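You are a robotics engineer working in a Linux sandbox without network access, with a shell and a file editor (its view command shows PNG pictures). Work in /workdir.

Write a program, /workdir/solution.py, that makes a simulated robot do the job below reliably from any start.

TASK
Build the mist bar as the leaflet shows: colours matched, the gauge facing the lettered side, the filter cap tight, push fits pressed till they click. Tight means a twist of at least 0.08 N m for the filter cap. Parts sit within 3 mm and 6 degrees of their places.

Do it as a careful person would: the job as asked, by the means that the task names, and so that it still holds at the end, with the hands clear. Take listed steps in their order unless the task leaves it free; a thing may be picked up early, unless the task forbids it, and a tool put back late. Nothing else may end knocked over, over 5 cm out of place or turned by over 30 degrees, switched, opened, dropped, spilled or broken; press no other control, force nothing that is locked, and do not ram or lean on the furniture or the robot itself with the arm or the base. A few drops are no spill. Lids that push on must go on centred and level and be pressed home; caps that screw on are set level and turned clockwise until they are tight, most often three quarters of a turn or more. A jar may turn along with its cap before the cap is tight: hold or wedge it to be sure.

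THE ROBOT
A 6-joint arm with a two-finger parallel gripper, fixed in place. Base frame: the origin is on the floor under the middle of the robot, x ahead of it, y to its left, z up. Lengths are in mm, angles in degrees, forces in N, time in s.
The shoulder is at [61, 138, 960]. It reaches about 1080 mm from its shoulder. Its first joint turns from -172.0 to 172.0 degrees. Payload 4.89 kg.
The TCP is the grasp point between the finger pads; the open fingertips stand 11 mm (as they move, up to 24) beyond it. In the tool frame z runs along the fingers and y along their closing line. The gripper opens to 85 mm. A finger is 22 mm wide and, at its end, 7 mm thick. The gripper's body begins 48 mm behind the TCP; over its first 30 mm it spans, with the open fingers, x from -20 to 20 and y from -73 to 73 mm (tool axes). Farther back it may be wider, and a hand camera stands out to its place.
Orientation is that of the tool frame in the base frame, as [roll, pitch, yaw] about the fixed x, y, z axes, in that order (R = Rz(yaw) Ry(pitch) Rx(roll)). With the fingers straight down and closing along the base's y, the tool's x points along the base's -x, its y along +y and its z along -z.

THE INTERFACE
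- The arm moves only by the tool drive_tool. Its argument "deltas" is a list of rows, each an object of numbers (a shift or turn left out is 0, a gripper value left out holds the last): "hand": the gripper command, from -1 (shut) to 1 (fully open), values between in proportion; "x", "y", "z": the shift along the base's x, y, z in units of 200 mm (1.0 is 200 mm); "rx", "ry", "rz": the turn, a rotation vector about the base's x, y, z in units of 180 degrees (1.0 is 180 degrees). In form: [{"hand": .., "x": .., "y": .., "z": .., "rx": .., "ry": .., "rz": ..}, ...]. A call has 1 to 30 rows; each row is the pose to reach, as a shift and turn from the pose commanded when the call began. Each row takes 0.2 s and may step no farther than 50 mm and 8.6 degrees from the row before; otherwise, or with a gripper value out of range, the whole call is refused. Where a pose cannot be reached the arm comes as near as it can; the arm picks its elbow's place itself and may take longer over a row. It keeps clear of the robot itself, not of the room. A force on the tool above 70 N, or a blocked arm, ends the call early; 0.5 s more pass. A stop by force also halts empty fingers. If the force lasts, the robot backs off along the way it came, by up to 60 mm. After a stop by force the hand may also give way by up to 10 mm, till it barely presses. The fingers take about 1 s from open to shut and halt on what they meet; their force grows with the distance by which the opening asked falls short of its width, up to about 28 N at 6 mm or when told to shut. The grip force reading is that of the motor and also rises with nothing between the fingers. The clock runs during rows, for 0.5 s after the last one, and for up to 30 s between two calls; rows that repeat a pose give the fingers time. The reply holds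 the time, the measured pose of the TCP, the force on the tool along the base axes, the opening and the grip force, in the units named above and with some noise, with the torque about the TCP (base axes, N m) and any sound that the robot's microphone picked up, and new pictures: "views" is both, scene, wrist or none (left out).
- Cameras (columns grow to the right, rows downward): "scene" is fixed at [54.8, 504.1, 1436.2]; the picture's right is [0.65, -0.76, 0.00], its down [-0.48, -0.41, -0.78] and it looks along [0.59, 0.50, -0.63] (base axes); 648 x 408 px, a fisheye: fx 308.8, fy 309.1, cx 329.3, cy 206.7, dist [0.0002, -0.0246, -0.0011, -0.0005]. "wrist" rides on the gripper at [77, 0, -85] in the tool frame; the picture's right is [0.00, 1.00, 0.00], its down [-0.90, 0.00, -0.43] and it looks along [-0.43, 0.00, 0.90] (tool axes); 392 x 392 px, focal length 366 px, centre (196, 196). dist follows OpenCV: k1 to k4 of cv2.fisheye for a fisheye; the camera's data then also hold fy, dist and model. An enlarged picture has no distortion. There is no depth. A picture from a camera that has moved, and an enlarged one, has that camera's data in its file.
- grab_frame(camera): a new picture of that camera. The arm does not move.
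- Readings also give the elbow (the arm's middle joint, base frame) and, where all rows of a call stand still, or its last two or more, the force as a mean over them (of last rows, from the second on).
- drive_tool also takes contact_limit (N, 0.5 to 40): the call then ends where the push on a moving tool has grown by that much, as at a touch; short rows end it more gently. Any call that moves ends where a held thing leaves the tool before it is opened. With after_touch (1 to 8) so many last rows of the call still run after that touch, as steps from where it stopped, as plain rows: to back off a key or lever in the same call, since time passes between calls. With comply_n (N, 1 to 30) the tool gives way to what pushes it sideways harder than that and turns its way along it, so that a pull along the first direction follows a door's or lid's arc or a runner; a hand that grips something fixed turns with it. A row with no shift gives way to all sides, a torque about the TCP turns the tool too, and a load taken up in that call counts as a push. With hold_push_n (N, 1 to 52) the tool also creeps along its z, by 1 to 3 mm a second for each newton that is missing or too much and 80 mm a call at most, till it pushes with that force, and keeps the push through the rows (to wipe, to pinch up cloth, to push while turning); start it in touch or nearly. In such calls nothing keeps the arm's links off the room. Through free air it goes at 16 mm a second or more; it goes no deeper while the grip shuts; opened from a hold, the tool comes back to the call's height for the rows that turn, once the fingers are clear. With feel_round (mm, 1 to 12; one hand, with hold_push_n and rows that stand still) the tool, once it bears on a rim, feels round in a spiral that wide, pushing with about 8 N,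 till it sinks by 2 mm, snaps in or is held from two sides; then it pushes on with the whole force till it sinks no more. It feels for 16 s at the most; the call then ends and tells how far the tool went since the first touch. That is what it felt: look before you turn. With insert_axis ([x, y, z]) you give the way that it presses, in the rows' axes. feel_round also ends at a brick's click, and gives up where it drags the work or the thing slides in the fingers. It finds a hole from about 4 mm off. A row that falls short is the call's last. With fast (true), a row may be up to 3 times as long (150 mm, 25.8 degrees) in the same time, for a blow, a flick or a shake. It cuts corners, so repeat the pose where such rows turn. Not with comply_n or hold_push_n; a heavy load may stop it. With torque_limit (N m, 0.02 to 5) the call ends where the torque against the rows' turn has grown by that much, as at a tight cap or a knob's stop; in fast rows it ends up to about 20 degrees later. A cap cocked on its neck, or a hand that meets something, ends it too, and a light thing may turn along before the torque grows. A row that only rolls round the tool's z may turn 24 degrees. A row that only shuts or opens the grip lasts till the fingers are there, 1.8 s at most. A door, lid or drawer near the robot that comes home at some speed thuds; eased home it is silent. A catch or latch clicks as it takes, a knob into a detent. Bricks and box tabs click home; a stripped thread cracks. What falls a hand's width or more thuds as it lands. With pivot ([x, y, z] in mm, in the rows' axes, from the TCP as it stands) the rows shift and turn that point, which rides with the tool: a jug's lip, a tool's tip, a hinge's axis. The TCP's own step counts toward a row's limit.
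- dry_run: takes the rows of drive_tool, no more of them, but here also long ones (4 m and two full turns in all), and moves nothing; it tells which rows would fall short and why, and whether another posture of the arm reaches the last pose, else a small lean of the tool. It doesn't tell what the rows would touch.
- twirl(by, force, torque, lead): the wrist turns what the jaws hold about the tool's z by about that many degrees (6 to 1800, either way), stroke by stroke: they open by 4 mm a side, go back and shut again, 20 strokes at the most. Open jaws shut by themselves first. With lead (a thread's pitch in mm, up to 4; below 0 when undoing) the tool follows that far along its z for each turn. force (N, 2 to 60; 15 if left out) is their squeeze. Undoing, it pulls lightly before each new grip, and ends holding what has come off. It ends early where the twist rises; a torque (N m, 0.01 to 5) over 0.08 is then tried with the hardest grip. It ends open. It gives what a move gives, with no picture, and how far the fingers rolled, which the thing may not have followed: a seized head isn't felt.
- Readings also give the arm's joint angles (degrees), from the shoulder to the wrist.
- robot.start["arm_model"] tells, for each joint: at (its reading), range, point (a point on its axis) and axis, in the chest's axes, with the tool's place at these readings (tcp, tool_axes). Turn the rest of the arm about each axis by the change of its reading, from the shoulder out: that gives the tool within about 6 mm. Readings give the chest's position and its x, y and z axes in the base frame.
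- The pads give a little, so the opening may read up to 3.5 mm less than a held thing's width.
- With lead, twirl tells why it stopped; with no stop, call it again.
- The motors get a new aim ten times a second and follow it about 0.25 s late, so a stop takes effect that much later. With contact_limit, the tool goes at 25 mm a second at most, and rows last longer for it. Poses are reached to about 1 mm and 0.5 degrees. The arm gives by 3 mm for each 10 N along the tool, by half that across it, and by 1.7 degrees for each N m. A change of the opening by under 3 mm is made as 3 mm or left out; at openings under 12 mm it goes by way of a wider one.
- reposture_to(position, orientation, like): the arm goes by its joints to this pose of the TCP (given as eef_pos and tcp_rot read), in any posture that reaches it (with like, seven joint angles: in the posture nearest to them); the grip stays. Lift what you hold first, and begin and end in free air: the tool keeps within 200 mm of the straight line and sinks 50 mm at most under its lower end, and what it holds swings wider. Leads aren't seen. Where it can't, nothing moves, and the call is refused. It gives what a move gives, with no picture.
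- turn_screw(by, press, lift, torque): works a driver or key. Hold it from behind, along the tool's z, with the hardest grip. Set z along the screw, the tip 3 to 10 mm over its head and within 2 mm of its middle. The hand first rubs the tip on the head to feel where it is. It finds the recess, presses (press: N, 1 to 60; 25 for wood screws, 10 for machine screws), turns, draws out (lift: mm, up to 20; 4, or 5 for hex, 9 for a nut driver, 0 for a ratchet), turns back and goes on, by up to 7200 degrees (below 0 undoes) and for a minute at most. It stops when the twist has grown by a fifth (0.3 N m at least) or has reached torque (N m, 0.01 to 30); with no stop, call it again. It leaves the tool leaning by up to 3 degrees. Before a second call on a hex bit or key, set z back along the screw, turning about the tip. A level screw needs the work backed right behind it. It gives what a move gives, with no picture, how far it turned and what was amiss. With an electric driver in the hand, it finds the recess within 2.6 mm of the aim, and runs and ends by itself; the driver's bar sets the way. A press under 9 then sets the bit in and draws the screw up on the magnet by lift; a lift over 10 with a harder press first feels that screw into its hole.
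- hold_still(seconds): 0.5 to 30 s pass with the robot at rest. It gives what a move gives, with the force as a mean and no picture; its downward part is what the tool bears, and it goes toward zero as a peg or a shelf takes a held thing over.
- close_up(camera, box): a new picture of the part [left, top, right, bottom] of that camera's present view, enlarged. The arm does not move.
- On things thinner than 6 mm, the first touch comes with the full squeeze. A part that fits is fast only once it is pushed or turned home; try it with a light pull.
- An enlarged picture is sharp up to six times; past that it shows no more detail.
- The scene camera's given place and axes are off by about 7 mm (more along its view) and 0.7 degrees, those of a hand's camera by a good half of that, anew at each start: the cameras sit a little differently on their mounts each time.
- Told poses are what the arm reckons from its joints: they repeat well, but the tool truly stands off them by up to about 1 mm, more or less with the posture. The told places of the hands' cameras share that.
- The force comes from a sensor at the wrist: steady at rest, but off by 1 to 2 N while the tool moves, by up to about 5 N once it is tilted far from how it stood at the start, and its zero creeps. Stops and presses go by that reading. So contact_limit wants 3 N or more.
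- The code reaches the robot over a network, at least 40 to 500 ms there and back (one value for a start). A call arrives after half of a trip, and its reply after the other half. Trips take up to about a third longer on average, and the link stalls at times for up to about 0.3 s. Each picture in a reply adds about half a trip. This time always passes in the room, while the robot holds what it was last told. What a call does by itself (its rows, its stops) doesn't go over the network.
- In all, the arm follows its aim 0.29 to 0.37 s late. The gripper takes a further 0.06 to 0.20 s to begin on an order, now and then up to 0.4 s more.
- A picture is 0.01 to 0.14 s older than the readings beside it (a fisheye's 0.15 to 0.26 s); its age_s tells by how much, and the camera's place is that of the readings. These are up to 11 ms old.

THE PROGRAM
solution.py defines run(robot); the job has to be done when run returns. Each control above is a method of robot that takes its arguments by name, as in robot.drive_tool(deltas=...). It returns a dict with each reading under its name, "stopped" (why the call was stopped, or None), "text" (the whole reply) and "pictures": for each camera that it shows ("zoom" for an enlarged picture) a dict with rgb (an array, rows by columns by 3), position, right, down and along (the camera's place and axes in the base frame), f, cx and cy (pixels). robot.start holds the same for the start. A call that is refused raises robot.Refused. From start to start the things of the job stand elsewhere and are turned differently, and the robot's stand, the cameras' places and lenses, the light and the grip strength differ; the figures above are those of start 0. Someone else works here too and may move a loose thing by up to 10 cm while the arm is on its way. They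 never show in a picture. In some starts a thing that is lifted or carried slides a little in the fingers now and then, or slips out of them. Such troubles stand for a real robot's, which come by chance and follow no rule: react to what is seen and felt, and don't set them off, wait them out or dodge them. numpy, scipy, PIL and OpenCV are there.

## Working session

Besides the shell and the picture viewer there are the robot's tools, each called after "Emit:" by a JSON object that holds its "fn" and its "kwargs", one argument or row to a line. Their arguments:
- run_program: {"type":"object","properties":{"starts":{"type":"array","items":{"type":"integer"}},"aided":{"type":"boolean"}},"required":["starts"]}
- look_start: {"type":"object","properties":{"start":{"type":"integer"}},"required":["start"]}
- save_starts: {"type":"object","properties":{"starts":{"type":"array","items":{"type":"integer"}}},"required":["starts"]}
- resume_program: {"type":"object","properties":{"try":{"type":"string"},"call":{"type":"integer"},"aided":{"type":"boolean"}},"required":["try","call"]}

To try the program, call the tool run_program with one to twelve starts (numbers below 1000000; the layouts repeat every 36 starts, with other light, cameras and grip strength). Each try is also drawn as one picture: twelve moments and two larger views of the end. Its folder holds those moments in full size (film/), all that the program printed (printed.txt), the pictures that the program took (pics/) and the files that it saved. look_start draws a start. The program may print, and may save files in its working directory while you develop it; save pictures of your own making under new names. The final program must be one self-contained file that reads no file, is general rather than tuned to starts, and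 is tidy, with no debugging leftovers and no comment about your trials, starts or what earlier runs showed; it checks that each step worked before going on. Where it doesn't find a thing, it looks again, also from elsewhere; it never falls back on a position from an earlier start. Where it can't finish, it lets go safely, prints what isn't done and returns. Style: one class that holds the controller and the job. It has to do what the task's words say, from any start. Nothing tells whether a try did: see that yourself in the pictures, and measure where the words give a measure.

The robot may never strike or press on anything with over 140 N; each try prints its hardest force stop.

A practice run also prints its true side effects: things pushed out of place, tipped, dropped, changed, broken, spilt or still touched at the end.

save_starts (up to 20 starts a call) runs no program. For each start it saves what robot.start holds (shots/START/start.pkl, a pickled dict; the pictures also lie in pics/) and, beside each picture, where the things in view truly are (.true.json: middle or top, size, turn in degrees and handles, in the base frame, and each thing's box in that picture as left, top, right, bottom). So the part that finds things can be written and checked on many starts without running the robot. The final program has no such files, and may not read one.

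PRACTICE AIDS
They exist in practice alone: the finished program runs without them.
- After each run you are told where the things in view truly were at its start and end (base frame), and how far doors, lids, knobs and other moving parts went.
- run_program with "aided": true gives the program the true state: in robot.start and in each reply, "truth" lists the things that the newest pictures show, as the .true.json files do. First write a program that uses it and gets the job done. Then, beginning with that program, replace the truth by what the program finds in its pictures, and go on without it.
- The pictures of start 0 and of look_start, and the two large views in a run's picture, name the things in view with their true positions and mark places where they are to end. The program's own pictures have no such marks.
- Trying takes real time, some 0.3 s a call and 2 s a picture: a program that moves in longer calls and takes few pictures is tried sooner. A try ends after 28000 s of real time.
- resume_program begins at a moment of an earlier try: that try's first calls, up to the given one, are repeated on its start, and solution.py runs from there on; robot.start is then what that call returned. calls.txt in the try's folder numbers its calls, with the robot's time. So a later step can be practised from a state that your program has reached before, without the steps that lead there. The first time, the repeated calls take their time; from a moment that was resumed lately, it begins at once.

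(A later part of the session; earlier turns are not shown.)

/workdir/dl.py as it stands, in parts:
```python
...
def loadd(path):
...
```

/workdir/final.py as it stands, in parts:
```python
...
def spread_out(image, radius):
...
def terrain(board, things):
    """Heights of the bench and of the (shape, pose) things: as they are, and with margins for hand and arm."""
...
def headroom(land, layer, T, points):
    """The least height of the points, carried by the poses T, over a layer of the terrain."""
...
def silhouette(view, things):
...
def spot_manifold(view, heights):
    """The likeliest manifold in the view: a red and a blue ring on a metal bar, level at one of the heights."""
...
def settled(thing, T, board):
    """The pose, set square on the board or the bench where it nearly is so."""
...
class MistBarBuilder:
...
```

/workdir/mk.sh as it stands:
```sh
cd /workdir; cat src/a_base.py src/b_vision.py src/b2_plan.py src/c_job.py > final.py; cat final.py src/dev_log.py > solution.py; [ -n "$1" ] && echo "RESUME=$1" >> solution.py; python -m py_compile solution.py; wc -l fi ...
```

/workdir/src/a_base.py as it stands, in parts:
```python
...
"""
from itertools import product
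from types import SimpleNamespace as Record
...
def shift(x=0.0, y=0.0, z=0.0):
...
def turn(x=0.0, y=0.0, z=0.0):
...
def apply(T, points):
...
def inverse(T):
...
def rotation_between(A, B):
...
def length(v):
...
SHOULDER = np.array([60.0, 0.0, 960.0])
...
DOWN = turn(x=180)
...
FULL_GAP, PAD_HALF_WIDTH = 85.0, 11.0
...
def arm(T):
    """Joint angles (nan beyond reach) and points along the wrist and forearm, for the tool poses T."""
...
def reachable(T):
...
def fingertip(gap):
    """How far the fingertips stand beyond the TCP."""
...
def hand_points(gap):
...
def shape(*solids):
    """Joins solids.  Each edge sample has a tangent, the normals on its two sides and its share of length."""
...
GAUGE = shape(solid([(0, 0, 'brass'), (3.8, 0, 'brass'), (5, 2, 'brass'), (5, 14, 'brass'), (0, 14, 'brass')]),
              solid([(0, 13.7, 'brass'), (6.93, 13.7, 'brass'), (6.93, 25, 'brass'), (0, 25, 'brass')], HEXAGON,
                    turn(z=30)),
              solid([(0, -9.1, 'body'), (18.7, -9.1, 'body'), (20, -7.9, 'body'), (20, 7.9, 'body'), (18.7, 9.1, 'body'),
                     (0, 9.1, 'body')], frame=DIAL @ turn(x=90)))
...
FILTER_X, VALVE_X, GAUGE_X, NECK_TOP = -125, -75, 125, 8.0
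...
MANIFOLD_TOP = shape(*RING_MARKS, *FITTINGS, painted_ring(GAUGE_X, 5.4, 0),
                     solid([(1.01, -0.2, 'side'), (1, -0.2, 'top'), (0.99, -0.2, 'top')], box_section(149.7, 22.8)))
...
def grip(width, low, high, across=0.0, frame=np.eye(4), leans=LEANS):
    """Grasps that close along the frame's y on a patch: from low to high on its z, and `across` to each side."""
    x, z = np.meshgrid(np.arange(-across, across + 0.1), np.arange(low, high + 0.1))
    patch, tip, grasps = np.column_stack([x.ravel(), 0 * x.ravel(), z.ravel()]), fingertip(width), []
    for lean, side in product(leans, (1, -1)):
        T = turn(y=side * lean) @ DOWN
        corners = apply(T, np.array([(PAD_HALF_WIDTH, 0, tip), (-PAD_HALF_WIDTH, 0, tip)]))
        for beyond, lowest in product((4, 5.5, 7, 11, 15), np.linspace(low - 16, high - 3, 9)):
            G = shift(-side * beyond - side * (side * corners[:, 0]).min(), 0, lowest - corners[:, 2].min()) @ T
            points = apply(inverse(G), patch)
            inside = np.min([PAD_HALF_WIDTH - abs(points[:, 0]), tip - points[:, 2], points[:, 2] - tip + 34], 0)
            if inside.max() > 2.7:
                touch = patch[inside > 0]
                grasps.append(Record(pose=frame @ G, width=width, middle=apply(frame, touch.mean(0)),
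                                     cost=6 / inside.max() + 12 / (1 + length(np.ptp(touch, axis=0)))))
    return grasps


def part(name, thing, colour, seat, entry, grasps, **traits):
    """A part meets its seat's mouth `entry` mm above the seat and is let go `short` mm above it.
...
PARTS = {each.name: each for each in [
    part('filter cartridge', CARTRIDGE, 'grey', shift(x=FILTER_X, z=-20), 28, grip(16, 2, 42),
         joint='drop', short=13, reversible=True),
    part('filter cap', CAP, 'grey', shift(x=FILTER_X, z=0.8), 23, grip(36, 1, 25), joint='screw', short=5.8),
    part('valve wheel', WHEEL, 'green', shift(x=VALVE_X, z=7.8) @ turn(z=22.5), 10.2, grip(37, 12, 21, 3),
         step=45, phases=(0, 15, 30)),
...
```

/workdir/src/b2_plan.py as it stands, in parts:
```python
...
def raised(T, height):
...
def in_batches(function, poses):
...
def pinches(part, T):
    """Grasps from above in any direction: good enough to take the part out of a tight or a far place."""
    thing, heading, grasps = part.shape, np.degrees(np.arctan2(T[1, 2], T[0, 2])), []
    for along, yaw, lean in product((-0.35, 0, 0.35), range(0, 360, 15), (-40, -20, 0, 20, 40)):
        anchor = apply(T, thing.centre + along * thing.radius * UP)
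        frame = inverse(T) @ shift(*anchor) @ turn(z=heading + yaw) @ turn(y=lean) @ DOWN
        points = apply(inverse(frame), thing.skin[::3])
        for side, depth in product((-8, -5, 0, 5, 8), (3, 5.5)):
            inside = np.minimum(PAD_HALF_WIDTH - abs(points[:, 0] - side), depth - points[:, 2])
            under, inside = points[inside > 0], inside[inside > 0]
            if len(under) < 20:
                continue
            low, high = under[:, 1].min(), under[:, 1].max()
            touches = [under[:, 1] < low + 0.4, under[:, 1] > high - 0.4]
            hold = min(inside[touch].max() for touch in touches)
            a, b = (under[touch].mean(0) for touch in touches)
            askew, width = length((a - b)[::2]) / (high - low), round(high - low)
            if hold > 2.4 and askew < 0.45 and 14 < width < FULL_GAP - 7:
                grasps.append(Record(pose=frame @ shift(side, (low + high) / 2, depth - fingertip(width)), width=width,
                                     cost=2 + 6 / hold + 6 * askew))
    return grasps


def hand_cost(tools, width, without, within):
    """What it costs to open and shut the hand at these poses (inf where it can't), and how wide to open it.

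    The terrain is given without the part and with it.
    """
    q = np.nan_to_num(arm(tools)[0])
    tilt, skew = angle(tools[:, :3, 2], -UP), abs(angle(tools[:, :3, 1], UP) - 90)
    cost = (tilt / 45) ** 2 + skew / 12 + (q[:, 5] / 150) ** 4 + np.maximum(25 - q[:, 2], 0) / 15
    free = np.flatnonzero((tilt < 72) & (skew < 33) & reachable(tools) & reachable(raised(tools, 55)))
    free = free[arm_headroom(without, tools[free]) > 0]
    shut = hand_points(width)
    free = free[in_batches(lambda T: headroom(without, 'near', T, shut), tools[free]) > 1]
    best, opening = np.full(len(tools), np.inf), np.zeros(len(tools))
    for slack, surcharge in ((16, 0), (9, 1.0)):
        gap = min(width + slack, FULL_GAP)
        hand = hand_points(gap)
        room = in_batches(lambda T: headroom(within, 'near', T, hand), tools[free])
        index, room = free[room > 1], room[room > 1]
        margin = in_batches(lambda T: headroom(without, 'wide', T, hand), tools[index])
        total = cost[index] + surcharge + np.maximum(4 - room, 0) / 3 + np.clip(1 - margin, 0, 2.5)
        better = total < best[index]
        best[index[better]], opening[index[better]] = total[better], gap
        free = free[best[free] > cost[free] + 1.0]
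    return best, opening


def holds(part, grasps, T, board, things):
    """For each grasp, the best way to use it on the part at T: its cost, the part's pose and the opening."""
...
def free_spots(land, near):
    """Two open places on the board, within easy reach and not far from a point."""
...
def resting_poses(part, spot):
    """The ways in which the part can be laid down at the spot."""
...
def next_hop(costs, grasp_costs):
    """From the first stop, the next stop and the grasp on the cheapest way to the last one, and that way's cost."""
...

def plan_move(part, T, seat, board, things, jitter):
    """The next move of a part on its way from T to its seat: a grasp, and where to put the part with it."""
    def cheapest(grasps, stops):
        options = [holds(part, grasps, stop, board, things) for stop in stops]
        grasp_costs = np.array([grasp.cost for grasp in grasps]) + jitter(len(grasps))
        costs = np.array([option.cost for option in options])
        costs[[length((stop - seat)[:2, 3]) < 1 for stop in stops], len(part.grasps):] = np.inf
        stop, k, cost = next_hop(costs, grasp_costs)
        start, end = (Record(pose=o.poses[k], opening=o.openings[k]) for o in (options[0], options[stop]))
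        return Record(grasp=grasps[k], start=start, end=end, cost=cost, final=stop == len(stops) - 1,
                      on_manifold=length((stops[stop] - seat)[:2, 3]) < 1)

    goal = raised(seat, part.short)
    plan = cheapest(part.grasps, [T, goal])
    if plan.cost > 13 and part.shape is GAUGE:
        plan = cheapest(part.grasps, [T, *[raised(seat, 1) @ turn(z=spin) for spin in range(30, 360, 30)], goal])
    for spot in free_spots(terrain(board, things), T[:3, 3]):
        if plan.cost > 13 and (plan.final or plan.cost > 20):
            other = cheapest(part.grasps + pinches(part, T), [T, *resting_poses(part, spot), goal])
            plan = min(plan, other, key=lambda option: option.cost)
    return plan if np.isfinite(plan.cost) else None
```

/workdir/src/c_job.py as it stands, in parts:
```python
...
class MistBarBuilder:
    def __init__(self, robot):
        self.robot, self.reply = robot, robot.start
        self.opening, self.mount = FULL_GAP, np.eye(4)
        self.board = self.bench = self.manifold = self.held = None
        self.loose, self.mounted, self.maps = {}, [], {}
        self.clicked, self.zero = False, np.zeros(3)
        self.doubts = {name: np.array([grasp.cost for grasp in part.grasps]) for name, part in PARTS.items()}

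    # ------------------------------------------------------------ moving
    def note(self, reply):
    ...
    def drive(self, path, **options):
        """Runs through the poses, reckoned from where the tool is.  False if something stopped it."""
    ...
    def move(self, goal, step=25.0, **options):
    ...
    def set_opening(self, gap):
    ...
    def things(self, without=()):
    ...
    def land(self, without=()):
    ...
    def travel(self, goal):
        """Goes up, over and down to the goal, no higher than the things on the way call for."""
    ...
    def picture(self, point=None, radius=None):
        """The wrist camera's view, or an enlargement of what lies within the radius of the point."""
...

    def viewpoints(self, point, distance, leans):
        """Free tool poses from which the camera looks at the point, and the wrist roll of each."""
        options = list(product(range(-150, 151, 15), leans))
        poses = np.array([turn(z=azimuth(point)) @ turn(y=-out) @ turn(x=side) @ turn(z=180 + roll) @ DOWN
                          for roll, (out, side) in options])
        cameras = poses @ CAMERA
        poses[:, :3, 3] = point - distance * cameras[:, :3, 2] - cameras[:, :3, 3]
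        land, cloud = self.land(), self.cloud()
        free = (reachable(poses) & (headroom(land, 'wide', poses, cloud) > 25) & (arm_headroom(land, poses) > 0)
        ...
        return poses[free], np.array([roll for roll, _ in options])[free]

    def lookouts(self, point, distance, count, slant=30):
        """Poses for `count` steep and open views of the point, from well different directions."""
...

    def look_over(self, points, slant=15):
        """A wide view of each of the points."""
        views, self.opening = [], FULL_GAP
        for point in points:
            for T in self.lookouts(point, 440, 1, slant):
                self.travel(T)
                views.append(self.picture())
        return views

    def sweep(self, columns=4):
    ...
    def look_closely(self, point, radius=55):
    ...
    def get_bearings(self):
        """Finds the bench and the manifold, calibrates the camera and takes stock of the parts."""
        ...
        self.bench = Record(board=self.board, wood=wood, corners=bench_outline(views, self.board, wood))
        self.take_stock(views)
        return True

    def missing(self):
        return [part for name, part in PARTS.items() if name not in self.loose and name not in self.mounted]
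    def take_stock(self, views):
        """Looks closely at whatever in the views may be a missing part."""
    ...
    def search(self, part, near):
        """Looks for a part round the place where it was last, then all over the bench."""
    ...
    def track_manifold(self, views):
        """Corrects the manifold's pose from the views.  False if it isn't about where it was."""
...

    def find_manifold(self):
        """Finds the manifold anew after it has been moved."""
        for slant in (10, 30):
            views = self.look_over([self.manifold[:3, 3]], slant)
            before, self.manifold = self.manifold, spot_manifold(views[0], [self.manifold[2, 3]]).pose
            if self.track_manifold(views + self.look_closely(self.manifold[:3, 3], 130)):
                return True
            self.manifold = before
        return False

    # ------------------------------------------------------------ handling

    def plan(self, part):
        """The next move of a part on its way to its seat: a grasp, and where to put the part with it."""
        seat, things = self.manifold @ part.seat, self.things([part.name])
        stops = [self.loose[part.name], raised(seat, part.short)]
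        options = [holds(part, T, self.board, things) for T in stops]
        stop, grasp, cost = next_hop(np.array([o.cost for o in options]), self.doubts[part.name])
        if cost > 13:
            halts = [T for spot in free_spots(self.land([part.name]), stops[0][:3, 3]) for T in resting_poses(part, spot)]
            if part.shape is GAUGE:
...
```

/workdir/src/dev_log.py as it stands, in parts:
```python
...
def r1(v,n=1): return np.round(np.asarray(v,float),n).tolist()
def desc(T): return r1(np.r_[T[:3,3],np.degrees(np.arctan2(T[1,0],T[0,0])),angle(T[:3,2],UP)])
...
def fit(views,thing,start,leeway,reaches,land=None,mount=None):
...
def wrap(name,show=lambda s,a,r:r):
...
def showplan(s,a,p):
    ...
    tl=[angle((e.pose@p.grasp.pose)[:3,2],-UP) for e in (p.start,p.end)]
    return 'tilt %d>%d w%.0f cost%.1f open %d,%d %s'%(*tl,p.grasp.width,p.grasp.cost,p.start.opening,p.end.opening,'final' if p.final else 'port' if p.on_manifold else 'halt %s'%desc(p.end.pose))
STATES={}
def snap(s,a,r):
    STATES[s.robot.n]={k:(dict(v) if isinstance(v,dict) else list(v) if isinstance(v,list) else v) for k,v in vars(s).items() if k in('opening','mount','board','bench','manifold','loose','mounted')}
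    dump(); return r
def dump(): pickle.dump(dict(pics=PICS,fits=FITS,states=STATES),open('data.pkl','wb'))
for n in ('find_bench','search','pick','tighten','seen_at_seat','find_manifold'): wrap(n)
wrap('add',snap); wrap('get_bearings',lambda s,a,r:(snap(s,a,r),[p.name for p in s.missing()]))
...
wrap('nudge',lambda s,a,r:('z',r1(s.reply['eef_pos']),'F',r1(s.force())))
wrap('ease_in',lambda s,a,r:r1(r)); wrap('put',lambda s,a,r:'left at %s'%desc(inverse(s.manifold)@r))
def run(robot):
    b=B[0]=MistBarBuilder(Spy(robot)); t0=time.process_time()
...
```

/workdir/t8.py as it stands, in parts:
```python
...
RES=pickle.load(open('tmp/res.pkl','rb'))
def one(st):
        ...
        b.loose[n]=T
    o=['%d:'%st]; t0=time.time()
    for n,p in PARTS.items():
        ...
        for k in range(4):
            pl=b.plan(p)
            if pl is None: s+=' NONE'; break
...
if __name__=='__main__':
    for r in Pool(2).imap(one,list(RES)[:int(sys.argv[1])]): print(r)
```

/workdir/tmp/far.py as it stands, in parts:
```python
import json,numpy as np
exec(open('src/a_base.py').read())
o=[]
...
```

```bash
cd /workdir && cp -r src tmp/src_v1b && python - <<'E'
s=open('src/c_job.py').read()
a=s.index("    def plan(self, part):"); b=s.index("def run(robot):")
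new='''    def plan(self, part, mishaps):
        """The part's next move.  After mishaps the choice of grasp is varied."""
        return plan_move(part, self.loose[part.name], self.manifold @ part.seat, self.board, self.things([part.name]),
                         lambda count: self.dice.uniform(0, 0.7 * mishaps, count))

    def clear_of(self, thing, T, tool, margin):
        """The tool pose, raised till the hand is above the thing."""
        lowest = apply(tool, hand_points(self.opening))[:, 2].min()
        return raised(tool, max(apply(T, thing.points)[:, 2].max() + margin - lowest, 20))

    def has_room(self, tool):
        return reachable(tool) and headroom(self.land(), 'exact', tool, hand_points(self.held.width)) > -1

    def force(self):
        return np.array(self.reply['contact_force']) - self.zero

    def tare(self):
        self.drive([self.tool()] * 3)
        self.zero = np.array(self.reply['contact_force'])

    def lower(self, goal, tries=1):
        """Goes down to the goal or to a touch, and tells how far above the goal it ended."""
        for _ in range(tries):
            before = self.tool()[2, 3]
            if self.move(goal, 5, contact_limit=4) or not goal[2, 3] + 1 < self.tool()[2, 3] < before - 1.5:
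                break
        return self.tool()[2, 3] - goal[2, 3]

    def holding(self):
        return self.reply['finger_gap'] > 4 and 'left the tool' not in (self.reply['stopped'] or '')

    def let_go(self, opening):
        """Opens the fingers and draws them up clear of the part.  Tells where the part was last."""
        thing, T = self.held.shape, self.tool() @ self.held.pose
        self.held = None
        self.set_opening(opening)
        self.move(self.clear_of(thing, T, self.tool(), 12), 12)
        return apply(T, thing.centre)

    def pick(self, part, plan, standard):
        """Checks from close above that the part is still there, grips it and lifts it."""
        T, self.opening = self.loose[part.name], plan.start.opening
        goal = plan.start.pose @ plan.grasp.pose
        self.travel(self.clear_of(part.shape, T, goal, 10))
        centre = apply(T, part.shape.centre)
        view = self.picture(centre, part.shape.radius + 15)
        del self.loose[part.name]
        found = fit([view], part.shape, T, (2, 2, 0.1, 0.1, 0.1, 5), (4, 3, 2, 1.5, 1, 0.7), self.land())
        if found.quality < standard or length(apply(found.pose, part.shape.centre) - centre) > 6:
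            return False
        goal = found.pose @ inverse(T) @ goal
        self.move(self.clear_of(part.shape, found.pose, goal, 8))
        short = self.lower(goal, 3)
        if self.reply['stopped']:
            self.move(raised(self.tool(), 1.0))
        self.held = Record(shape=part.shape, width=plan.grasp.width,
                           pose=inverse(self.tool()) @ goal @ inverse(plan.grasp.pose))
        if short < 2.5:
            self.set_opening(0)
            if -4.5 < self.reply['finger_gap'] - plan.grasp.width < 3:
                lifted = raised(self.tool(), 32)
                if any(self.holding() and self.move(lifted, 5, contact_limit=4) for _ in range(2)):
                    return True
                if self.holding():
                    self.lower(goal)
        self.let_go(plan.start.opening)
        return False

    def measure_held(self):
        """Corrects the part's pose in the fingers, where it may have slid or swung."""
        tool, thing = self.tool(), self.held.shape
        view = self.picture(apply(tool @ self.held.pose, thing.centre), thing.radius + 14)
        view.camera = inverse(tool) @ view.camera
        found = fit([view], thing, self.held.pose, (1.5, 0.5, 1.5, 1, 3, 1), (4, 3, 2, 1.5, 1, 0.7, 0.5))
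        if found.quality < 0.6:
            pads = shift(z=fingertip(self.held.width) - 6)
            slips = [shift(x, 0, z) @ pads @ turn(y=swing) @ inverse(pads)
                     for x, z, swing in product((-5, 0, 5), (-2, 4, 10), (-30, -15, 0, 15, 30))]
            other = max((fit([view], thing, slip @ self.held.pose, (3, 0.5, 3, 1, 8, 1), (4, 3, 2, 1.5, 1, 0.7, 0.5))
                         for slip in slips), key=lambda other: other.quality * other.shown)
            found = other if other.quality > found.quality + 0.1 else found
        if found.quality > 0.35:
            self.held.pose = found.pose

    def aim(self, part, place):
        """Carries the part over its place on the manifold and measures both.  Gives the tool pose that joins them."""
        mouth = part.entry - part.short
        for _ in range(2):
            self.travel(raised(self.manifold @ place @ inverse(self.held.pose), mouth + 12))
            if not self.holding():
                return None
            self.measure_held()
            if self.track_manifold([self.wide_view()]):
                break
            self.find_manifold()
        goal = self.manifold @ place @ inverse(self.held.pose)
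        if not self.has_room(goal):
            return None
        if length(rotation_between(self.tool(), goal)) > 6 or length((self.tool() - goal)[:2, 3]) > 6:
            self.travel(raised(goal, mouth + 12))
            self.measure_held()
            goal = self.manifold @ place @ inverse(self.held.pose)
        self.move(raised(goal, mouth + 3), 6)
        return goal if self.holding() else None

    def nudge(self, down):
        """One short step down, giving way to what pushes sideways."""
        side = np.clip(0.1 * self.force()[:2], -0.8, 0.8)
        self.drive([shift(*side, -down) @ self.tool()] * 3)

    def ease_in(self, goal, push):
        """Steps down till the goal is reached, the push is, or a click is heard.  Tells how far is left."""
        for _ in range(24):
            left = self.tool()[2, 3] - goal[2, 3]
            if self.clicked or left < 0.3 or self.force()[2] > push or not self.holding():
                break
            self.nudge(min(left + 0.3, 2.0))
        return left

    def ease_off(self):
        for _ in range(6):
            if self.force()[2] > 3:
                self.nudge(-0.3 * self.force()[2])

    def insert(self, part, goal, press):
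        """Feels the part into its seat, and with `press` pushes it home.  False if it doesn't go in."""
        self.tare()
        self.clicked, mouth = False, part.entry - part.short
        self.lower(goal)
        left = self.ease_in(goal, 8)
        if abs(left - mouth) < 3.5 and self.holding() and not self.clicked:
            self.drive([self.tool()] * 2, hold_push_n=10, feel_round=4, insert_axis=[0, 0, -1])
            left = self.ease_in(goal, 16)
        entered = self.clicked or left < mouth - 3.5
        if press and entered:
            self.ease_in(raised(goal, -5), 34)
        self.ease_off()
        return entered

    def fit_in(self, part, plan):
        """Puts the held part into its place on the manifold, aiming anew where it meets the rim."""
        place = inverse(self.manifold) @ plan.end.pose
        for _ in range(3):
            goal = self.aim(part, place)
            if goal is None:
                break
            if self.insert(part, goal, plan.final and part.joint == 'push'):
                return True
        return False

    def lay_down(self, place, grasp):
        """Sets the held part down at a place on the bench.  False if it has left the fingers on the way."""
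        self.travel(raised(place @ grasp.pose, 25))
        if self.holding():
            self.measure_held()
            goal = place @ inverse(self.held.pose)
            goal = goal if self.has_room(goal) else place @ grasp.pose
            self.move(raised(goal, 18), 6)
            self.lower(raised(goal, -3), 2)
        return self.holding()

    def tighten(self):
        """Takes the cap from straight above and turns it till the twist rises."""
        top = self.manifold @ shift(FILTER_X, 0, 13 + fingertip(36))
        tools = np.array([top @ turn(z=spin) @ DOWN for spin in range(0, 360, 15)])
        tools = tools[reachable(tools)]
        if not len(tools):
            return False
        goal, self.opening = tools[abs(arm(tools)[0][:, 5]).argmin()], 52.0
        self.travel(raised(goal, 35))
        tight = False
        if self.lower(goal, 3) < 3:
            self.set_opening(0)
            tight = self.reply['finger_gap'] > 30 and any(
                'rose to the torque' in self.note(self.robot.twirl(by=720, force=20, torque=0.2, lead=2))['text']
                for _ in range(5))
        self.set_opening(56)
        self.move(raised(self.tool(), 40), 12)
        return tight

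    def seen_at_seat(self, part, fast):
        """Looks whether the part is at its seat.  If it is there but not fast, it counts as loose."""
        views = self.look_at_manifold(apply(part.seat, part.shape.centre))
        seat = self.manifold @ part.seat
        fits = [fit(views, part.shape, raised(seat, height), (1.5, 1.5, 3, 3, 3, 8), (4, 3, 2, 1.5, 1, 0.7), self.land())
                for height in (0, 6)]
        found = max(fits, key=lambda found: found.quality)
        miss = length(apply(found.pose, part.shape.centre) - apply(seat, part.shape.centre))
        if found.quality > 0.35 and fast and miss < 3:
            self.mounted.append(part.name)
        elif found.quality > 0.35:
            self.loose[part.name] = found.pose
        return part.name in self.mounted

    # ------------------------------------------------------------ the job

    def carry(self, part, plan):
        """Takes the held part to the plan's end, or else back.  Tells whether it got there, and where it was last."""
        arrived = self.fit_in(part, plan) if plan.on_manifold else self.lay_down(plan.end.pose, plan.grasp)
        if arrived and not plan.final:
            self.loose[part.name] = plan.end.pose
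        elif not arrived and self.holding() and self.lay_down(plan.start.pose, plan.grasp):
            self.loose[part.name] = plan.start.pose
        return arrived, self.let_go((plan.end if arrived else plan.start).opening)

    def add(self, part):
        """Brings one part to its seat and makes it fast; after a mishap it looks for the part and tries again."""
        last, mishaps = None, 0
        for _ in range(12):
            lost = part.name not in self.loose
            if lost and not self.search(part, last):
                return False
            last, plan = apply(self.loose[part.name], part.shape.centre), self.plan(part, mishaps)
            if plan is None:
                del self.loose[part.name]
            elif self.pick(part, plan, 0.3 if lost else 0.5):
                arrived, last = self.carry(part, plan)
                if arrived and not plan.final:
                    continue
                fast = part.joint == 'drop' or arrived and (self.tighten() if part.joint == 'screw' else self.clicked)
                if plan.on_manifold and self.seen_at_seat(part, fast):
                    return True
            mishaps += 1
        return False

    def withdraw(self):
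        """Sets down what may still be held and takes the hand away from the work."""
        if self.held is not None:
            self.lower(raised(self.tool(), -300), 3)
            self.let_go(self.held.width + 16)
        self.move(raised(self.tool(), 100))

    def build(self):
        try:
            if self.get_bearings():
                all(self.add(part) for part in PARTS.values())
        except self.robot.Refused as refusal:
            print('The robot refused:', refusal)
        self.withdraw()
        left = [name for name in PARTS if name not in self.mounted]
        print('Not done: ' + ', '.join(left) if left else 'The mist bar is built.')


'''
s=s[:a]+new+s[b:]
s=s.replace("""        self.doubts = {name: np.array([grasp.cost for grasp in part.grasps]) for name, part in PARTS.items()}
""","""        self.dice = np.random.default_rng(0)
""")
s=s.replace('''    def viewpoints(self, point''','''    def wide_view(self):
        """The whole picture, with what the hand holds masked like the fingers."""
        view = self.picture()
        if self.held is not None:
            view.fingers |= spread_out(silhouette(view, [(self.held.shape, self.tool() @ self.held.pose)]), 4)
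        return view

    def viewpoints(self, point''')
s=s.replace('''        views, self.opening = [], FULL_GAP
        for point in points:
            for T in self.lookouts(point, 440, 1, slant):
                self.travel(T)
                views.append(self.picture())
        return views
''','''        views, self.opening = [], FULL_GAP if self.held is None else self.opening
        for point in points:
            for T in self.lookouts(point, distance, 1, slant):
                self.travel(T)
                views.append(self.wide_view())
        return views
''').replace("def look_over(self, points, slant=15):","def look_over(self, points, slant=15, distance=440):")
a=s.index("    def find_manifold(self):"); b=s.index("    # ------------------------------------------------------------ handling")
s=s[:a]+'''    def find_manifold(self):
        """Finds the manifold anew after it has been moved."""
        before = self.manifold
        for slant in (10, 30):
            for view in self.look_over([before[:3, 3]], slant):
                rough = spot_manifold(view, [before[2, 3]]).pose
                self.manifold = fit([view], MANIFOLD_TOP, rough, (4, 4, 0.1, 0.01, 0.01, 3), (6, 4, 3, 2)).pose
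                if self.track_manifold([view] + self.look_over([self.manifold[:3, 3]], 30, 300)):
                    return True
                self.manifold = before
        return False

    def look_at_manifold(self, point):
        """Close views of a point given in the manifold's frame, wherever the manifold now is."""
        views = self.look_closely(apply(self.manifold, point), 75)
        if not self.track_manifold(views) and self.find_manifold():
            views = self.look_closely(apply(self.manifold, point), 75)
        return views

'''+s[b:]
open('src/c_job.py','w').write(s)
d=open('src/dev_log.py').read()
d=d.replace("for n in ('find_bench','search','pick','tighten','seen_at_seat','find_manifold'): wrap(n)","for n in ('find_bench','search','pick','tighten','seen_at_seat','find_manifold','insert','fit_in','lay_down'): wrap(n)")
d=d.replace("""; wrap('put',lambda s,a,r:'left at %s'%desc(inverse(s.manifold)@r))""","""; wrap('carry',lambda s,a,r:(r[0],'left at',r1(apply(inverse(s.manifold),r[1]))))
wrap('has_room')""")
d=d.replace("""    return 'tilt %d>%d w%.0f cost%.1f open %d,%d %s'%(*tl,p.grasp.width,p.grasp.cost,""","""    return 'tilt %d>%d w%.0f cost%.1f/%.1f open %d,%d %s'%(*tl,p.grasp.width,p.grasp.cost,p.cost,""")
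open('src/dev_log.py','w').write(d)
E
sed -i 's/pl=b.plan(p)/pl=b.plan(p,0)/' t8.py; sh mk.sh; time python t8.py 13 2>&1 | cut -c1-330
```

```text
1366 final.py
Still running in the background as job /tmp/bash_jobs.1000/cf344bff42bf (pid 3971).
```

```bash
cat /tmp/bash_jobs.1000/cf344bff42bf/stdout /tmp/bash_jobs.1000/cf344bff42bf/stderr | cut -c1-330
```

```text
1366 final.py
21: fcar 0>0/1.4 | fcap 0>0/1.1 | vwhe 0>0/1.8 | rris 52>38/4.9 | yris 0>0/1.5 | bris 14>15/1.6 | rnoz 40>40/3.0L 51>38/2.3 | ynoz 0>0/3.7L 51>37/2.3 | bnoz 29>60/2.7 | ggau 45>45/1.8P 0>0/1.4 | 107s
108: fcar 38>51/3.2 | fcap 10>14/1.2 | vwhe 39>51/1.8 | rris 0>0/2.3L 37>51/2.9 | yris 0>0/1.5 | bris 15>14/1.6 | rnoz 45>45/2.3 | ynoz 9>5/3.7L 51>38/2.3 | bnoz 44>44/2.3 | ggau 52>38/1.8 | 72s
109: fcar 0>0/1.4 | fcap 9>14/1.3 | vwhe 0>0/1.8 | rris 0>0/2.1L 37>52/2.9 | yris 0>0/1.5 | bris 15>14/1.6 | rnoz 51>38/2.3 | ynoz 37>52/2.5 | bnoz 52>38/2.3 | ggau NONE | 73s
111: fcar 0>0/1.4 | fcap 0>0/1.1 | vwhe 30>30/1.8 | rris 0>0e/2.8L 59>30/2.7 | yris 0>0/1.5 | bris 15>15/1.6 | rnoz 21>6e/3.3L 44>44/2.3 | ynoz 0>0e/2.8L 51>38/2.3 | bnoz 44>45/2.3 | ggau 45>45/1.8 | 87s
113: fcar 0>0/1.4 | fcap 0>0/1.1 | vwhe 0>0/1.8 | rris 29>59/2.9 | yris 0>0/1.5 | bris 15>14/1.6 | rnoz 29>60/3.0 | ynoz 38>51/2.5 | bnoz 0>0/2.0L 51>37/2.3 | ggau 57>44/2.2P 0>0/1.4 | 112s
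116: fcar 0>0/1.4 | fcap 0>0/1.1 | vwhe 5>0/2.0 | rris 29>60/2.9 | yris 0>0/1.5 | bris 14>14/1.6 | rnoz 51>37/2.3 | ynoz 51>37/2.3 | bnoz 38>51/2.5 | ggau 45>44/1.8 | 29s
118: fcar 0>0/1.4 | fcap 0>0/1.1 | vwhe 15>15/2.1 | rris 0>0/2.1L 37>52/2.9 | yris 0>0/1.5 | bris 14>14/1.6 | rnoz 51>38/2.3 | ynoz 30>60/2.4 | bnoz 38>52/3.8 | ggau 45>45/1.8P 0>0/1.4 | 105s
122: fcar 0>0/1.4 | fcap 0>0/1.1 | vwhe 0>0/1.8 | rris 51>38/4.9 | yris 0>0/1.5 | bris 15>14/1.6 | rnoz 37>52/2.5 | ynoz 0>0/4.6L 51>38/2.3 | bnoz 52>37/2.3 | ggau 20>5e/2.9L 59>29/2.1 | 119s
123: fcar 0>0/1.4 | fcap 0>0/1.1 | vwhe 0>0/1.8 | rris 0>0/2.1L 37>52/2.9 | yris 0>0/1.5 | bris 15>14/1.6 | rnoz 0>0/2.0L 51>38/2.3 | ynoz 37>51/2.5 | bnoz 30>59/2.7 | ggau 52>51/1.8 | 107s
130: fcar 0>0/1.4 | fcap 10>14/1.2 | vwhe 0>0/1.8 | rris 52>37/4.9 | yris 0>0/1.5 | bris 15>14/1.6 | rnoz 0>0/2.0L 51>38/2.3 | ynoz 19>19/4.8L 44>44/2.3 | bnoz 44>44/2.3 | ggau 0>8e/2.9L 44>44/1.8 | 134s
132: fcar 0>0/1.4 | fcap 44>44/1.1 | vwhe 15>15/1.8 | rris 45>45/4.0 | yris 0>0/1.5 | bris 15>15/1.6 | rnoz 1>1e/3.0L 38>52/2.5 | ynoz 6>6/3.7L 51>38/2.3 | bnoz 0>0/2.0L 44>45/2.3 | ggau 30>60/1.8P 0>0/1.4 | 111s
138: fcar 0>0/1.4 | fcap 0>0/1.1 | vwhe 26>29/1.8 | rris 0>0/3.2L 51>38/2.9 | yris 0>0/1.5 | bris 14>15/1.6 | rnoz 30>60/2.4 | ynoz 30>60/2.4 | bnoz 30>60/2.7 | ggau NONE | 69s
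139: fcar 44>45/3.2 | fcap 0>0/1.1 | vwhe 14>14/1.8 | rris 19>19/2.4L 44>45/3.0 | yris 0>0/1.5 | bris 15>15/1.6 | rnoz 51>38/2.3 | ynoz 52>38/2.3 | bnoz 14>14/2.9L 44>45/2.3 | ggau NONE | 78s

real	10m27.955s
user	19m43.975s
sys	0m26.336s
```

```bash
cd /workdir && cat > tmp/prof.py <<'E'
exec(open('/workdir/t8.py').read().split("def one")[0])
import cProfile,pstats
st=130
D=loadd(glob.glob('runs/01[23]_start%d/data.pkl'%st)[0]); b=MistBarBuilder(Record(start={})); b.board=D['board']; b.manifold=D['manifold']
for n,T,t in RES[st]: b.loose[n]=settled(PARTS[n].shape,T,b.board)
print({n:len(p.grasps) for n,p in PARTS.items()}, len(hand_points(30)))
cProfile.run("pl=b.plan(PARTS['red nozzle'],0)",'tmp/p.prof')
pstats.Stats('tmp/p.prof').sort_stats('cumtime').print_stats(16)
E
python tmp/prof.py | cut -c1-200
```

```text
{'filter cartridge': 862, 'filter cap': 802, 'valve wheel': 822, 'red riser': 832, 'yellow riser': 862, 'blue riser': 868, 'red nozzle': 764, 'yellow nozzle': 764, 'blue nozzle': 764, 'gauge': 2696} 2
Sat Dec 26 10:11:50 2026    tmp/p.prof

         749874 function calls in 24.052 seconds

   Ordered by: cumulative time
   List reduced from 196 to 16 due to restriction <16>

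   ncalls  tottime  percall  cumtime  percall filename:lineno(function)
        1    0.000    0.000   24.052   24.052 {built-in method builtins.exec}
        1    0.000    0.000   24.052   24.052 <string>:1(<module>)
        1    0.000    0.000   24.052   24.052 <string>:1122(plan)
        1    0.003    0.003   24.052   24.052 <string>:841(plan_move)
        2    0.025    0.012   23.521   11.761 <string>:843(cheapest)
       13    0.060    0.005   23.495    1.807 <string>:796(holds)
       68    0.097    0.001   20.962    0.308 <string>:770(hand_cost)
      340    0.021    0.000   19.083    0.056 <string>:736(in_batches)
     2933    3.902    0.001   19.053    0.006 <string>:360(headroom)
     1738    0.004    0.000   11.290    0.006 <string>:781(<lambda>)
     3285    5.982    0.002    9.564    0.003 <string>:329(cells)
     3946    5.570    0.001    5.594    0.001 <string>:37(apply)
      625    0.002    0.000    4.132    0.007 <string>:786(<lambda>)
      570    0.002    0.000    3.639    0.006 <string>:788(<lambda>)
     9855    1.870    0.000    3.582    0.000 <string>:331(<genexpr>)
       27    0.806    0.030    2.539    0.094 <string>:338(terrain)
```

```bash
cd /workdir && python - <<'E'
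s=open('src/b2_plan.py').read()
s=s.replace('''    shut = hand_points(width)
    free = free[in_batches(lambda T: headroom(without, 'near', T, shut), tools[free]) > 1]
''','''    shut = hand_points(width)
    for points in (shut[::41], shut[::7], shut):
        free = free[in_batches(lambda T: headroom(without, 'near', T, points), tools[free]) > 1]
''')
a=s.index("def plan_move(")
s=s[:a]+'''def plan_move(part, T, seat, board, things, jitter):
    """The next move of a part on its way from T to its seat: a grasp, and where to put the part with it."""
    def cheapest(grasps, halts):
        stops = [T, *halts, goal]
        options = [holds(part, grasps, stop, board, things) for stop in stops]
        grasp_costs = np.array([grasp.cost for grasp in grasps]) + jitter(len(grasps))
        costs = np.array([option.cost for option in options])
        seated = [length((stop - seat)[:2, 3]) < 3 for stop in stops]
        costs[np.ix_(seated, [grasp.rough for grasp in grasps])] = np.inf
        stop, k, cost = next_hop(costs, grasp_costs)
        start, end = (Record(pose=o.poses[k], opening=o.openings[k]) for o in (options[0], options[stop]))
        return Record(grasp=grasps[k], start=start, end=end, cost=cost, final=stop == len(stops) - 1,
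                      on_manifold=seated[stop], useful=np.isfinite(costs).any(0))

    goal = raised(seat, part.short)
    in_port = [raised(seat, 1) @ turn(z=spin) for spin in range(30, 360, 30) if part.shape is GAUGE]
    plan = cheapest(part.grasps, [])
    if plan.cost > 13 and in_port:
        plan = cheapest(part.grasps, in_port)
    if plan.cost > 13:
        rough = pinches(part, T)
        costs = holds(part, rough, T, board, things).cost + [grasp.cost for grasp in rough]
        grasps = list(compress(part.grasps, plan.useful)) + [rough[k] for k in np.argsort(costs)[:120]]
        for spot in free_spots(terrain(board, things), T[:3, 3]):
            if plan.final or plan.cost > 20:
                plan = min(plan, cheapest(grasps, resting_poses(part, spot) + in_port), key=lambda other: other.cost)
    return plan if np.isfinite(plan.cost) else None
'''
s=s.replace("cost=2 + 6 / hold + 6 * askew))","cost=2 + 6 / hold + 6 * askew, rough=True))")
open('src/b2_plan.py','w').write(s)
s=open('src/a_base.py').read()
s=s.replace("from itertools import product","from itertools import compress, product")
s=s.replace("middle=apply(frame, touch.mean(0)),\n","middle=apply(frame, touch.mean(0)), rough=False,\n")
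open('src/a_base.py','w').write(s)
E
python tmp/prof.py | cut -c1-200 | head -22; (timeout 560 python t8.py 13 2>&1 | cut -c1-330)
```

```text
{'filter cartridge': 862, 'filter cap': 802, 'valve wheel': 822, 'red riser': 832, 'yellow riser': 862, 'blue riser': 868, 'red nozzle': 764, 'yellow nozzle': 764, 'blue nozzle': 764, 'gauge': 2696} 2
Sat Dec 26 10:12:20 2026    tmp/p.prof

         487905 function calls in 11.156 seconds

   Ordered by: cumulative time
   List reduced from 205 to 16 due to restriction <16>

   ncalls  tottime  percall  cumtime  percall filename:lineno(function)
        1    0.000    0.000   11.156   11.156 {built-in method builtins.exec}
        1    0.000    0.000   11.156   11.156 <string>:1(<module>)
        1    0.001    0.001   11.156   11.156 <string>:1129(plan)
        1    0.005    0.005   11.155   11.155 <string>:842(plan_move)
       14    0.023    0.002   10.560    0.754 <string>:797(holds)
        2    0.025    0.012    9.498    4.749 <string>:844(cheapest)
       30    0.039    0.001    7.657    0.255 <string>:770(hand_cost)
      210    0.010    0.000    6.968    0.033 <string>:736(in_batches)
     2024    1.413    0.001    6.954    0.003 <string>:360(headroom)
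     2359    2.230    0.001    3.559    0.002 <string>:329(cells)
       29    0.894    0.031    2.976    0.103 <string>:338(terrain)
     1387    0.001    0.000    2.638    0.002 <string>:782(<lambda>)
      331    0.001    0.000    2.232    0.007 <string>:787(<lambda>)
21: fcar 0>0/1.4 | fcap 0>0/1.1 | vwhe 0>0/1.8 | rris 52>38/4.9 | yris 0>0/1.5 | bris 14>15/1.6 | rnoz 40>40/3.0L 51>38/2.3 | ynoz 0>0/3.7L 51>37/2.3 | bnoz 29>60/2.7 | ggau 45>45/1.8P 0>0/1.4 | 63s
108: fcar 38>51/3.2 | fcap 10>14/1.2 | vwhe 39>51/1.8 | rris 0>0/2.3L 37>51/2.9 | yris 0>0/1.5 | bris 15>14/1.6 | rnoz 45>45/2.3 | ynoz 9>5/3.7L 51>38/2.3 | bnoz 44>44/2.3 | ggau 52>38/1.8 | 43s
109: fcar 0>0/1.4 | fcap 9>14/1.3 | vwhe 0>0/1.8 | rris 0>0/2.1L 37>52/2.9 | yris 0>0/1.5 | bris 15>14/1.6 | rnoz 51>38/2.3 | ynoz 37>52/2.5 | bnoz 52>38/2.3 | ggau 0>0/2.6L 44>45/1.8P 0>0/1.4 | 78s
111: fcar 0>0/1.4 | fcap 0>0/1.1 | vwhe 30>30/1.8 | rris 0>0e/2.8L 59>30/2.7 | yris 0>0/1.5 | bris 15>15/1.6 | rnoz 21>6e/3.3L 44>44/2.3 | ynoz 0>0e/2.8L 51>38/2.3 | bnoz 44>45/2.3 | ggau 45>45/1.8 | 48s
113: fcar 0>0/1.4 | fcap 0>0/1.1 | vwhe 0>0/1.8 | rris 29>59/2.9 | yris 0>0/1.5 | bris 15>14/1.6 | rnoz 29>60/3.0 | ynoz 38>51/2.5 | bnoz 0>0/2.0L 51>37/2.3 | ggau 57>44/2.2P 0>0/1.4 | 58s
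116: fcar 0>0/1.4 | fcap 0>0/1.1 | vwhe 5>0/2.0 | rris 29>60/2.9 | yris 0>0/1.5 | bris 14>14/1.6 | rnoz 51>37/2.3 | ynoz 51>37/2.3 | bnoz 38>51/2.5 | ggau 45>44/1.8 | 24s
118: fcar 0>0/1.4 | fcap 0>0/1.1 | vwhe 15>15/2.1 | rris 0>0/2.1L 37>52/2.9 | yris 0>0/1.5 | bris 14>14/1.6 | rnoz 51>38/2.3 | ynoz 30>60/2.4 | bnoz 38>52/3.8 | ggau 45>45/1.8P 0>0/1.4 | 56s
122: fcar 0>0/1.4 | fcap 0>0/1.1 | vwhe 0>0/1.8 | rris 51>38/4.9 | yris 0>0/1.5 | bris 15>14/1.6 | rnoz 37>52/2.5 | ynoz 0>0/4.6L 51>38/2.3 | bnoz 52>37/2.3 | ggau 20>5e/2.9L 59>29/2.1 | 96s
123: fcar 0>0/1.4 | fcap 0>0/1.1 | vwhe 0>0/1.8 | rris 0>0/2.1L 37>52/2.9 | yris 0>0/1.5 | bris 15>14/1.6 | rnoz 0>0/2.0L 51>38/2.3 | ynoz 37>51/2.5 | bnoz 30>59/2.7 | ggau 52>51/1.8 | 74s
130: fcar 0>0/1.4 | fcap 10>14/1.2 | vwhe 0>0/1.8 | rris 52>37/4.9 | yris 0>0/1.5 | bris 15>14/1.6 | rnoz 0>0/2.0L 51>38/2.3 | ynoz 19>19/4.8L 44>44/2.3 | bnoz 44>44/2.3 | ggau 0>8e/2.9L 44>44/1.8 | 68s
132: fcar 0>0/1.4 | fcap 44>44/1.1 | vwhe 15>15/1.8 | rris 45>45/4.0 | yris 0>0/1.5 | bris 15>15/1.6 | rnoz 1>1e/3.0L 38>52/2.5 | ynoz 6>6/3.7L 51>38/2.3 | bnoz 0>0/2.0L 44>45/2.3 | ggau 30>60/1.8P 0>0/1.4 | 54s
138: fcar 0>0/1.4 | fcap 0>0/1.1 | vwhe 26>29/1.8 | rris 0>0/3.2L 51>38/2.9 | yris 0>0/1.5 | bris 14>15/1.6 | rnoz 30>60/2.4 | ynoz 30>60/2.4 | bnoz 30>60/2.7 | ggau NONE | 54s
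139: fcar 44>45/3.2 | fcap 0>0/1.1 | vwhe 14>14/1.8 | rris 19>19/2.4L 44>45/3.0 | yris 0>0/1.5 | bris 15>15/1.6 | rnoz 51>38/2.3 | ynoz 52>38/2.3 | bnoz 14>14/2.9L 44>45/2.3 | ggau 9>19/1.9L 44>45/1.8P 0>0/1.4 | 65s
```

```bash
cd /workdir && cat > tmp/g138.py <<'E'
exec(open('/workdir/t8.py').read().split("def one")[0])
st=138
D=loadd(glob.glob('runs/01[23]_start%d/data.pkl'%st)[0]); b=MistBarBuilder(Record(start={})); b.board=D['board']; b.manifold=D['manifold']
for n,T,t in RES[st]:
    if n=='gauge': 
        T=settled(GAUGE,T,b.board)
        if T[2,1]<0: T=T@turn(z=180)
        G=T
    else: b.mounted.append(n)
p=PARTS['gauge']; th=b.things(); seat=b.manifold@p.seat
print('G',G.round(2),length((G[:3,3]-SHOULDER)[:2]),'seat',desc(seat),length((seat[:3,3]-SHOULDER)[:2]))
def n(gr,T): return int(np.isfinite(holds(p,gr,T,b.board,th).cost).sum())
print('start',n(p.grasps,G),n(pinches(p,G),G),'goal',n(p.grasps,seat))
port=[raised(seat,1)@turn(z=s) for s in range(30,360,30)]
pc=np.array([holds(p,p.grasps,T,b.board,th).cost for T in port+[seat]]); print(np.isfinite(pc).sum(1))
for spot in free_spots(terrain(b.board,th),G[:3,3]):
    rc=np.array([holds(p,p.grasps,T,b.board,th).cost for T in resting_poses(p,spot)]); print(spot,np.isfinite(rc).sum(1)); print(np.isfinite(rc[:,None]+pc).sum(2))
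E
python tmp/g138.py | cut -c1-200
```

```text
G [[-2.5000e-01 -0.0000e+00 -9.7000e-01  4.4611e+02]
 [-9.7000e-01  0.0000e+00  2.5000e-01  5.9592e+02]
 [ 0.0000e+00  1.0000e+00 -0.0000e+00  7.4121e+02]
 [ 0.0000e+00  0.0000e+00  0.0000e+00  1.0000e+00]] 710.0767459252271 seat [787.3, 618.2, 756.2, 20.3] 954.5008422238785
start 317 668 goal 292
[ 14   0 272  14   0 296  14   0 272  14   0 292]
[447.86550632 587.88851663 732.18852634] [186 305 216 360 167 282 327 333 305 186 360 216 282 167 333 327]
[[  0   0   0   0   0   0   0   0   0   0   0   0]
 [  0   0   0   0   0   0   0   0   0   0   0 156]
 [  0   0   0   0   0  30   0   0   0   0   0   0]
 [  0   0   0   0   0   0   0   0   0   0   0 176]
 [  0   0   0   0   0  47   0   0   0   0   0   0]
 [  0   0   0   0   0   0   0   0   0   0   0 138]
 [  0   0   0   0   0 135   0   0   0   0   0   0]
 [  0   0   0   0   0   0   0   0   0   0   0 150]
 [  0   0   0   0   0 156   0   0   0   0   0   0]
 [  0   0   0   0   0   0   0   0   0   0   0   0]
 [  0   0   0   0   0 176   0   0   0   0   0   0]
 [  0   0   0   0   0   0   0   0   0   0   0  30]
 [  0   0   0   0   0 138   0   0   0   0   0   0]
 [  0   0   0   0   0   0   0   0   0   0   0  47]
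 [  0   0   0   0   0 150   0   0   0   0   0   0]
 [  0   0   0   0   0   0   0   0   0   0   0 135]]
[603.85745084 432.75466079 732.19276081] [305 186 339 346 173 297 162 325 186 305 346 339 297 173 325 162]
[[  0   0   0   0   0 156   0   0   0   0   0   0]
 [  0   0   0   0   0   0   0   0   0   0   0   0]
 [  0   0   0   0   0 153   0   0   0   0   0   0]
 [  0   0   0   0   0   0   0   0   0   0   0 168]
 [  0   0   0   0   0  50   0   0   0   0   0   0]
 [  0   0   0   0   0   0   0   0   0   0   0 153]
 [  0   0   0   0   0   0   0   0   0   0   0   0]
 [  0   0   0   0   0   0   0   0   0   0   0 176]
 [  0   0   0   0   0   0   0   0   0   0   0   0]
 [  0   0   0   0   0   0   0   0   0   0   0 156]
 [  0   0   0   0   0 168   0   0   0   0   0   0]
 [  0   0   0   0   0   0   0   0   0   0   0 153]
 [  0   0   0   0   0 153   0   0   0   0   0   0]
 [  0   0   0   0   0   0   0   0   0   0   0  50]
 [  0   0   0   0   0 176   0   0   0   0   0   0]
 [  0   0   0   0   0   0   0   0   0   0   0   0]]
```

```bash
cd /workdir && cat >> tmp/g138.py <<'E'
b.loose['gauge']=G
pl=b.plan(p,0); print(pl and (pl.cost,pl.final,pl.on_manifold))
s0=holds(p,p.grasps,G,b.board,th).cost
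print(np.isfinite(rc+s0).sum(1))
E
python tmp/g138.py | tail -2| cut -c1-200; sed -n '/^def next_hop/,/^def plan_move/p' src/b2_plan.py
```

```text
None
[274   0 291   0 149   0 129   0 151   0 305   0 256   0 285   0]
def next_hop(costs, grasp_costs):
    """From the first stop, the next stop and the grasp on the cheapest way to the last one, and that way's cost."""
    hops = costs[:, None] + costs + grasp_costs
    fares = hops.min(2) + 4
    rest = np.append(fares[:-1, -1], 0)
    for _ in range(2):
        rest = np.minimum(rest, (fares + rest).min(1))
    stop = 1 + (fares[0] + rest)[1:].argmin()
    return stop, hops[0, stop].argmin(), fares[0, stop] + rest[stop]


def plan_move(part, T, seat, board, things, jitter):
```

```bash
cd /workdir && python - <<'E'
s=open('src/b2_plan.py').read()
s=s.replace('''def plan_move(part, T, seat, board, things, jitter):
    """The next move of a part on its way from T to its seat: a grasp, and where to put the part with it."""
''','''def plan_move(part, T, seat, board, things, sockets, jitter):
    """The next move of a part on its way from T to its seat: a grasp, and where to put the part with it.

    On the way it may be laid on the board; the gauge may also stand loose in its port or in an empty socket.
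    """
    def upright(places, first=0):
        return [place @ turn(z=spin) for place in places for spin in range(first, 360, 30) if part.shape is GAUGE]

''')
s=s.replace('''    goal = raised(seat, part.short)
    in_port = [raised(seat, 1) @ turn(z=spin) for spin in range(30, 360, 30) if part.shape is GAUGE]
''','''    goal, in_port = raised(seat, part.short), upright([raised(seat, 1)], 30)
''')
s=s.replace('''        for spot in free_spots(terrain(board, things), T[:3, 3]):
            if plan.final or plan.cost > 20:
                plan = min(plan, cheapest(grasps, resting_poses(part, spot) + in_port), key=lambda other: other.cost)
''','''        near, other = (resting_poses(part, spot) + in_port for spot in free_spots(terrain(board, things), T[:3, 3]))
        for halts, enough in ((near, 13 if plan.final else 20), (other, 20), (near + upright(sockets), 40)):
            if plan.cost > enough:
                plan = min(plan, cheapest(grasps, halts), key=lambda option: option.cost)
''')
open('src/b2_plan.py','w').write(s)
s=open('src/c_job.py').read()
s=s.replace('''                         lambda count: self.dice.uniform(0, 0.7 * mishaps, count))''','''                         self.sockets, lambda count: self.dice.uniform(0, 0.7 * mishaps, count))''')
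s=s.replace("self.loose, self.mounted, self.maps = {}, [], {}","self.loose, self.mounted, self.sockets, self.maps = {}, [], [], {}")
s=s.replace('''        self.take_stock(views)
        return True
''','''        self.take_stock(views)
        self.sockets = [pose(T[:3, 3]) for name, T in self.loose.items() if 'riser' in name and T[2, 2] > 0.98]
        return True
''')
open('src/c_job.py','w').write(s)
s=open('t8.py').read()
s=s.replace("    o=['%d:'%st]","    b.sockets=[pose(T[:3, 3]) for name, T in b.loose.items() if 'riser' in name and T[2, 2] > 0.98]\n    o=['%d:'%st]")
s=s.replace("list(RES)[:int(sys.argv[1])]","list(RES)[:int(sys.argv[1])] if int(sys.argv[1])<14 else list(map(int,sys.argv[1:]))")
open('t8.py','w').write(s)
d=open('src/dev_log.py').read()
d=d.replace("'loose','mounted')","'loose','mounted','sockets')")
open('src/dev_log.py','w').write(d)
E
python t8.py 138 109 2>&1 | cut -c1-330; sh mk.sh
```

```text
138: fcar 0>0/1.4 | fcap 0>0/1.1 | vwhe 26>29/1.8 | rris 0>0/3.2L 51>38/2.9 | yris 0>0/1.5 | bris 14>15/1.6 | rnoz 30>60/2.4 | ynoz 30>60/2.4 | bnoz 30>60/2.7 | ggau 45>45/1.8U 15>15/1.4 | 76s
109: fcar 0>0/1.4 | fcap 9>14/1.3 | vwhe 0>0/1.8 | rris 0>0/2.1L 37>52/2.9 | yris 0>0/1.5 | bris 15>14/1.6 | rnoz 51>38/2.3 | ynoz 37>52/2.5 | bnoz 52>38/2.3 | ggau 0>0/2.6L 44>45/1.8P 0>0/1.4 | 73s
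1380 final.py
```

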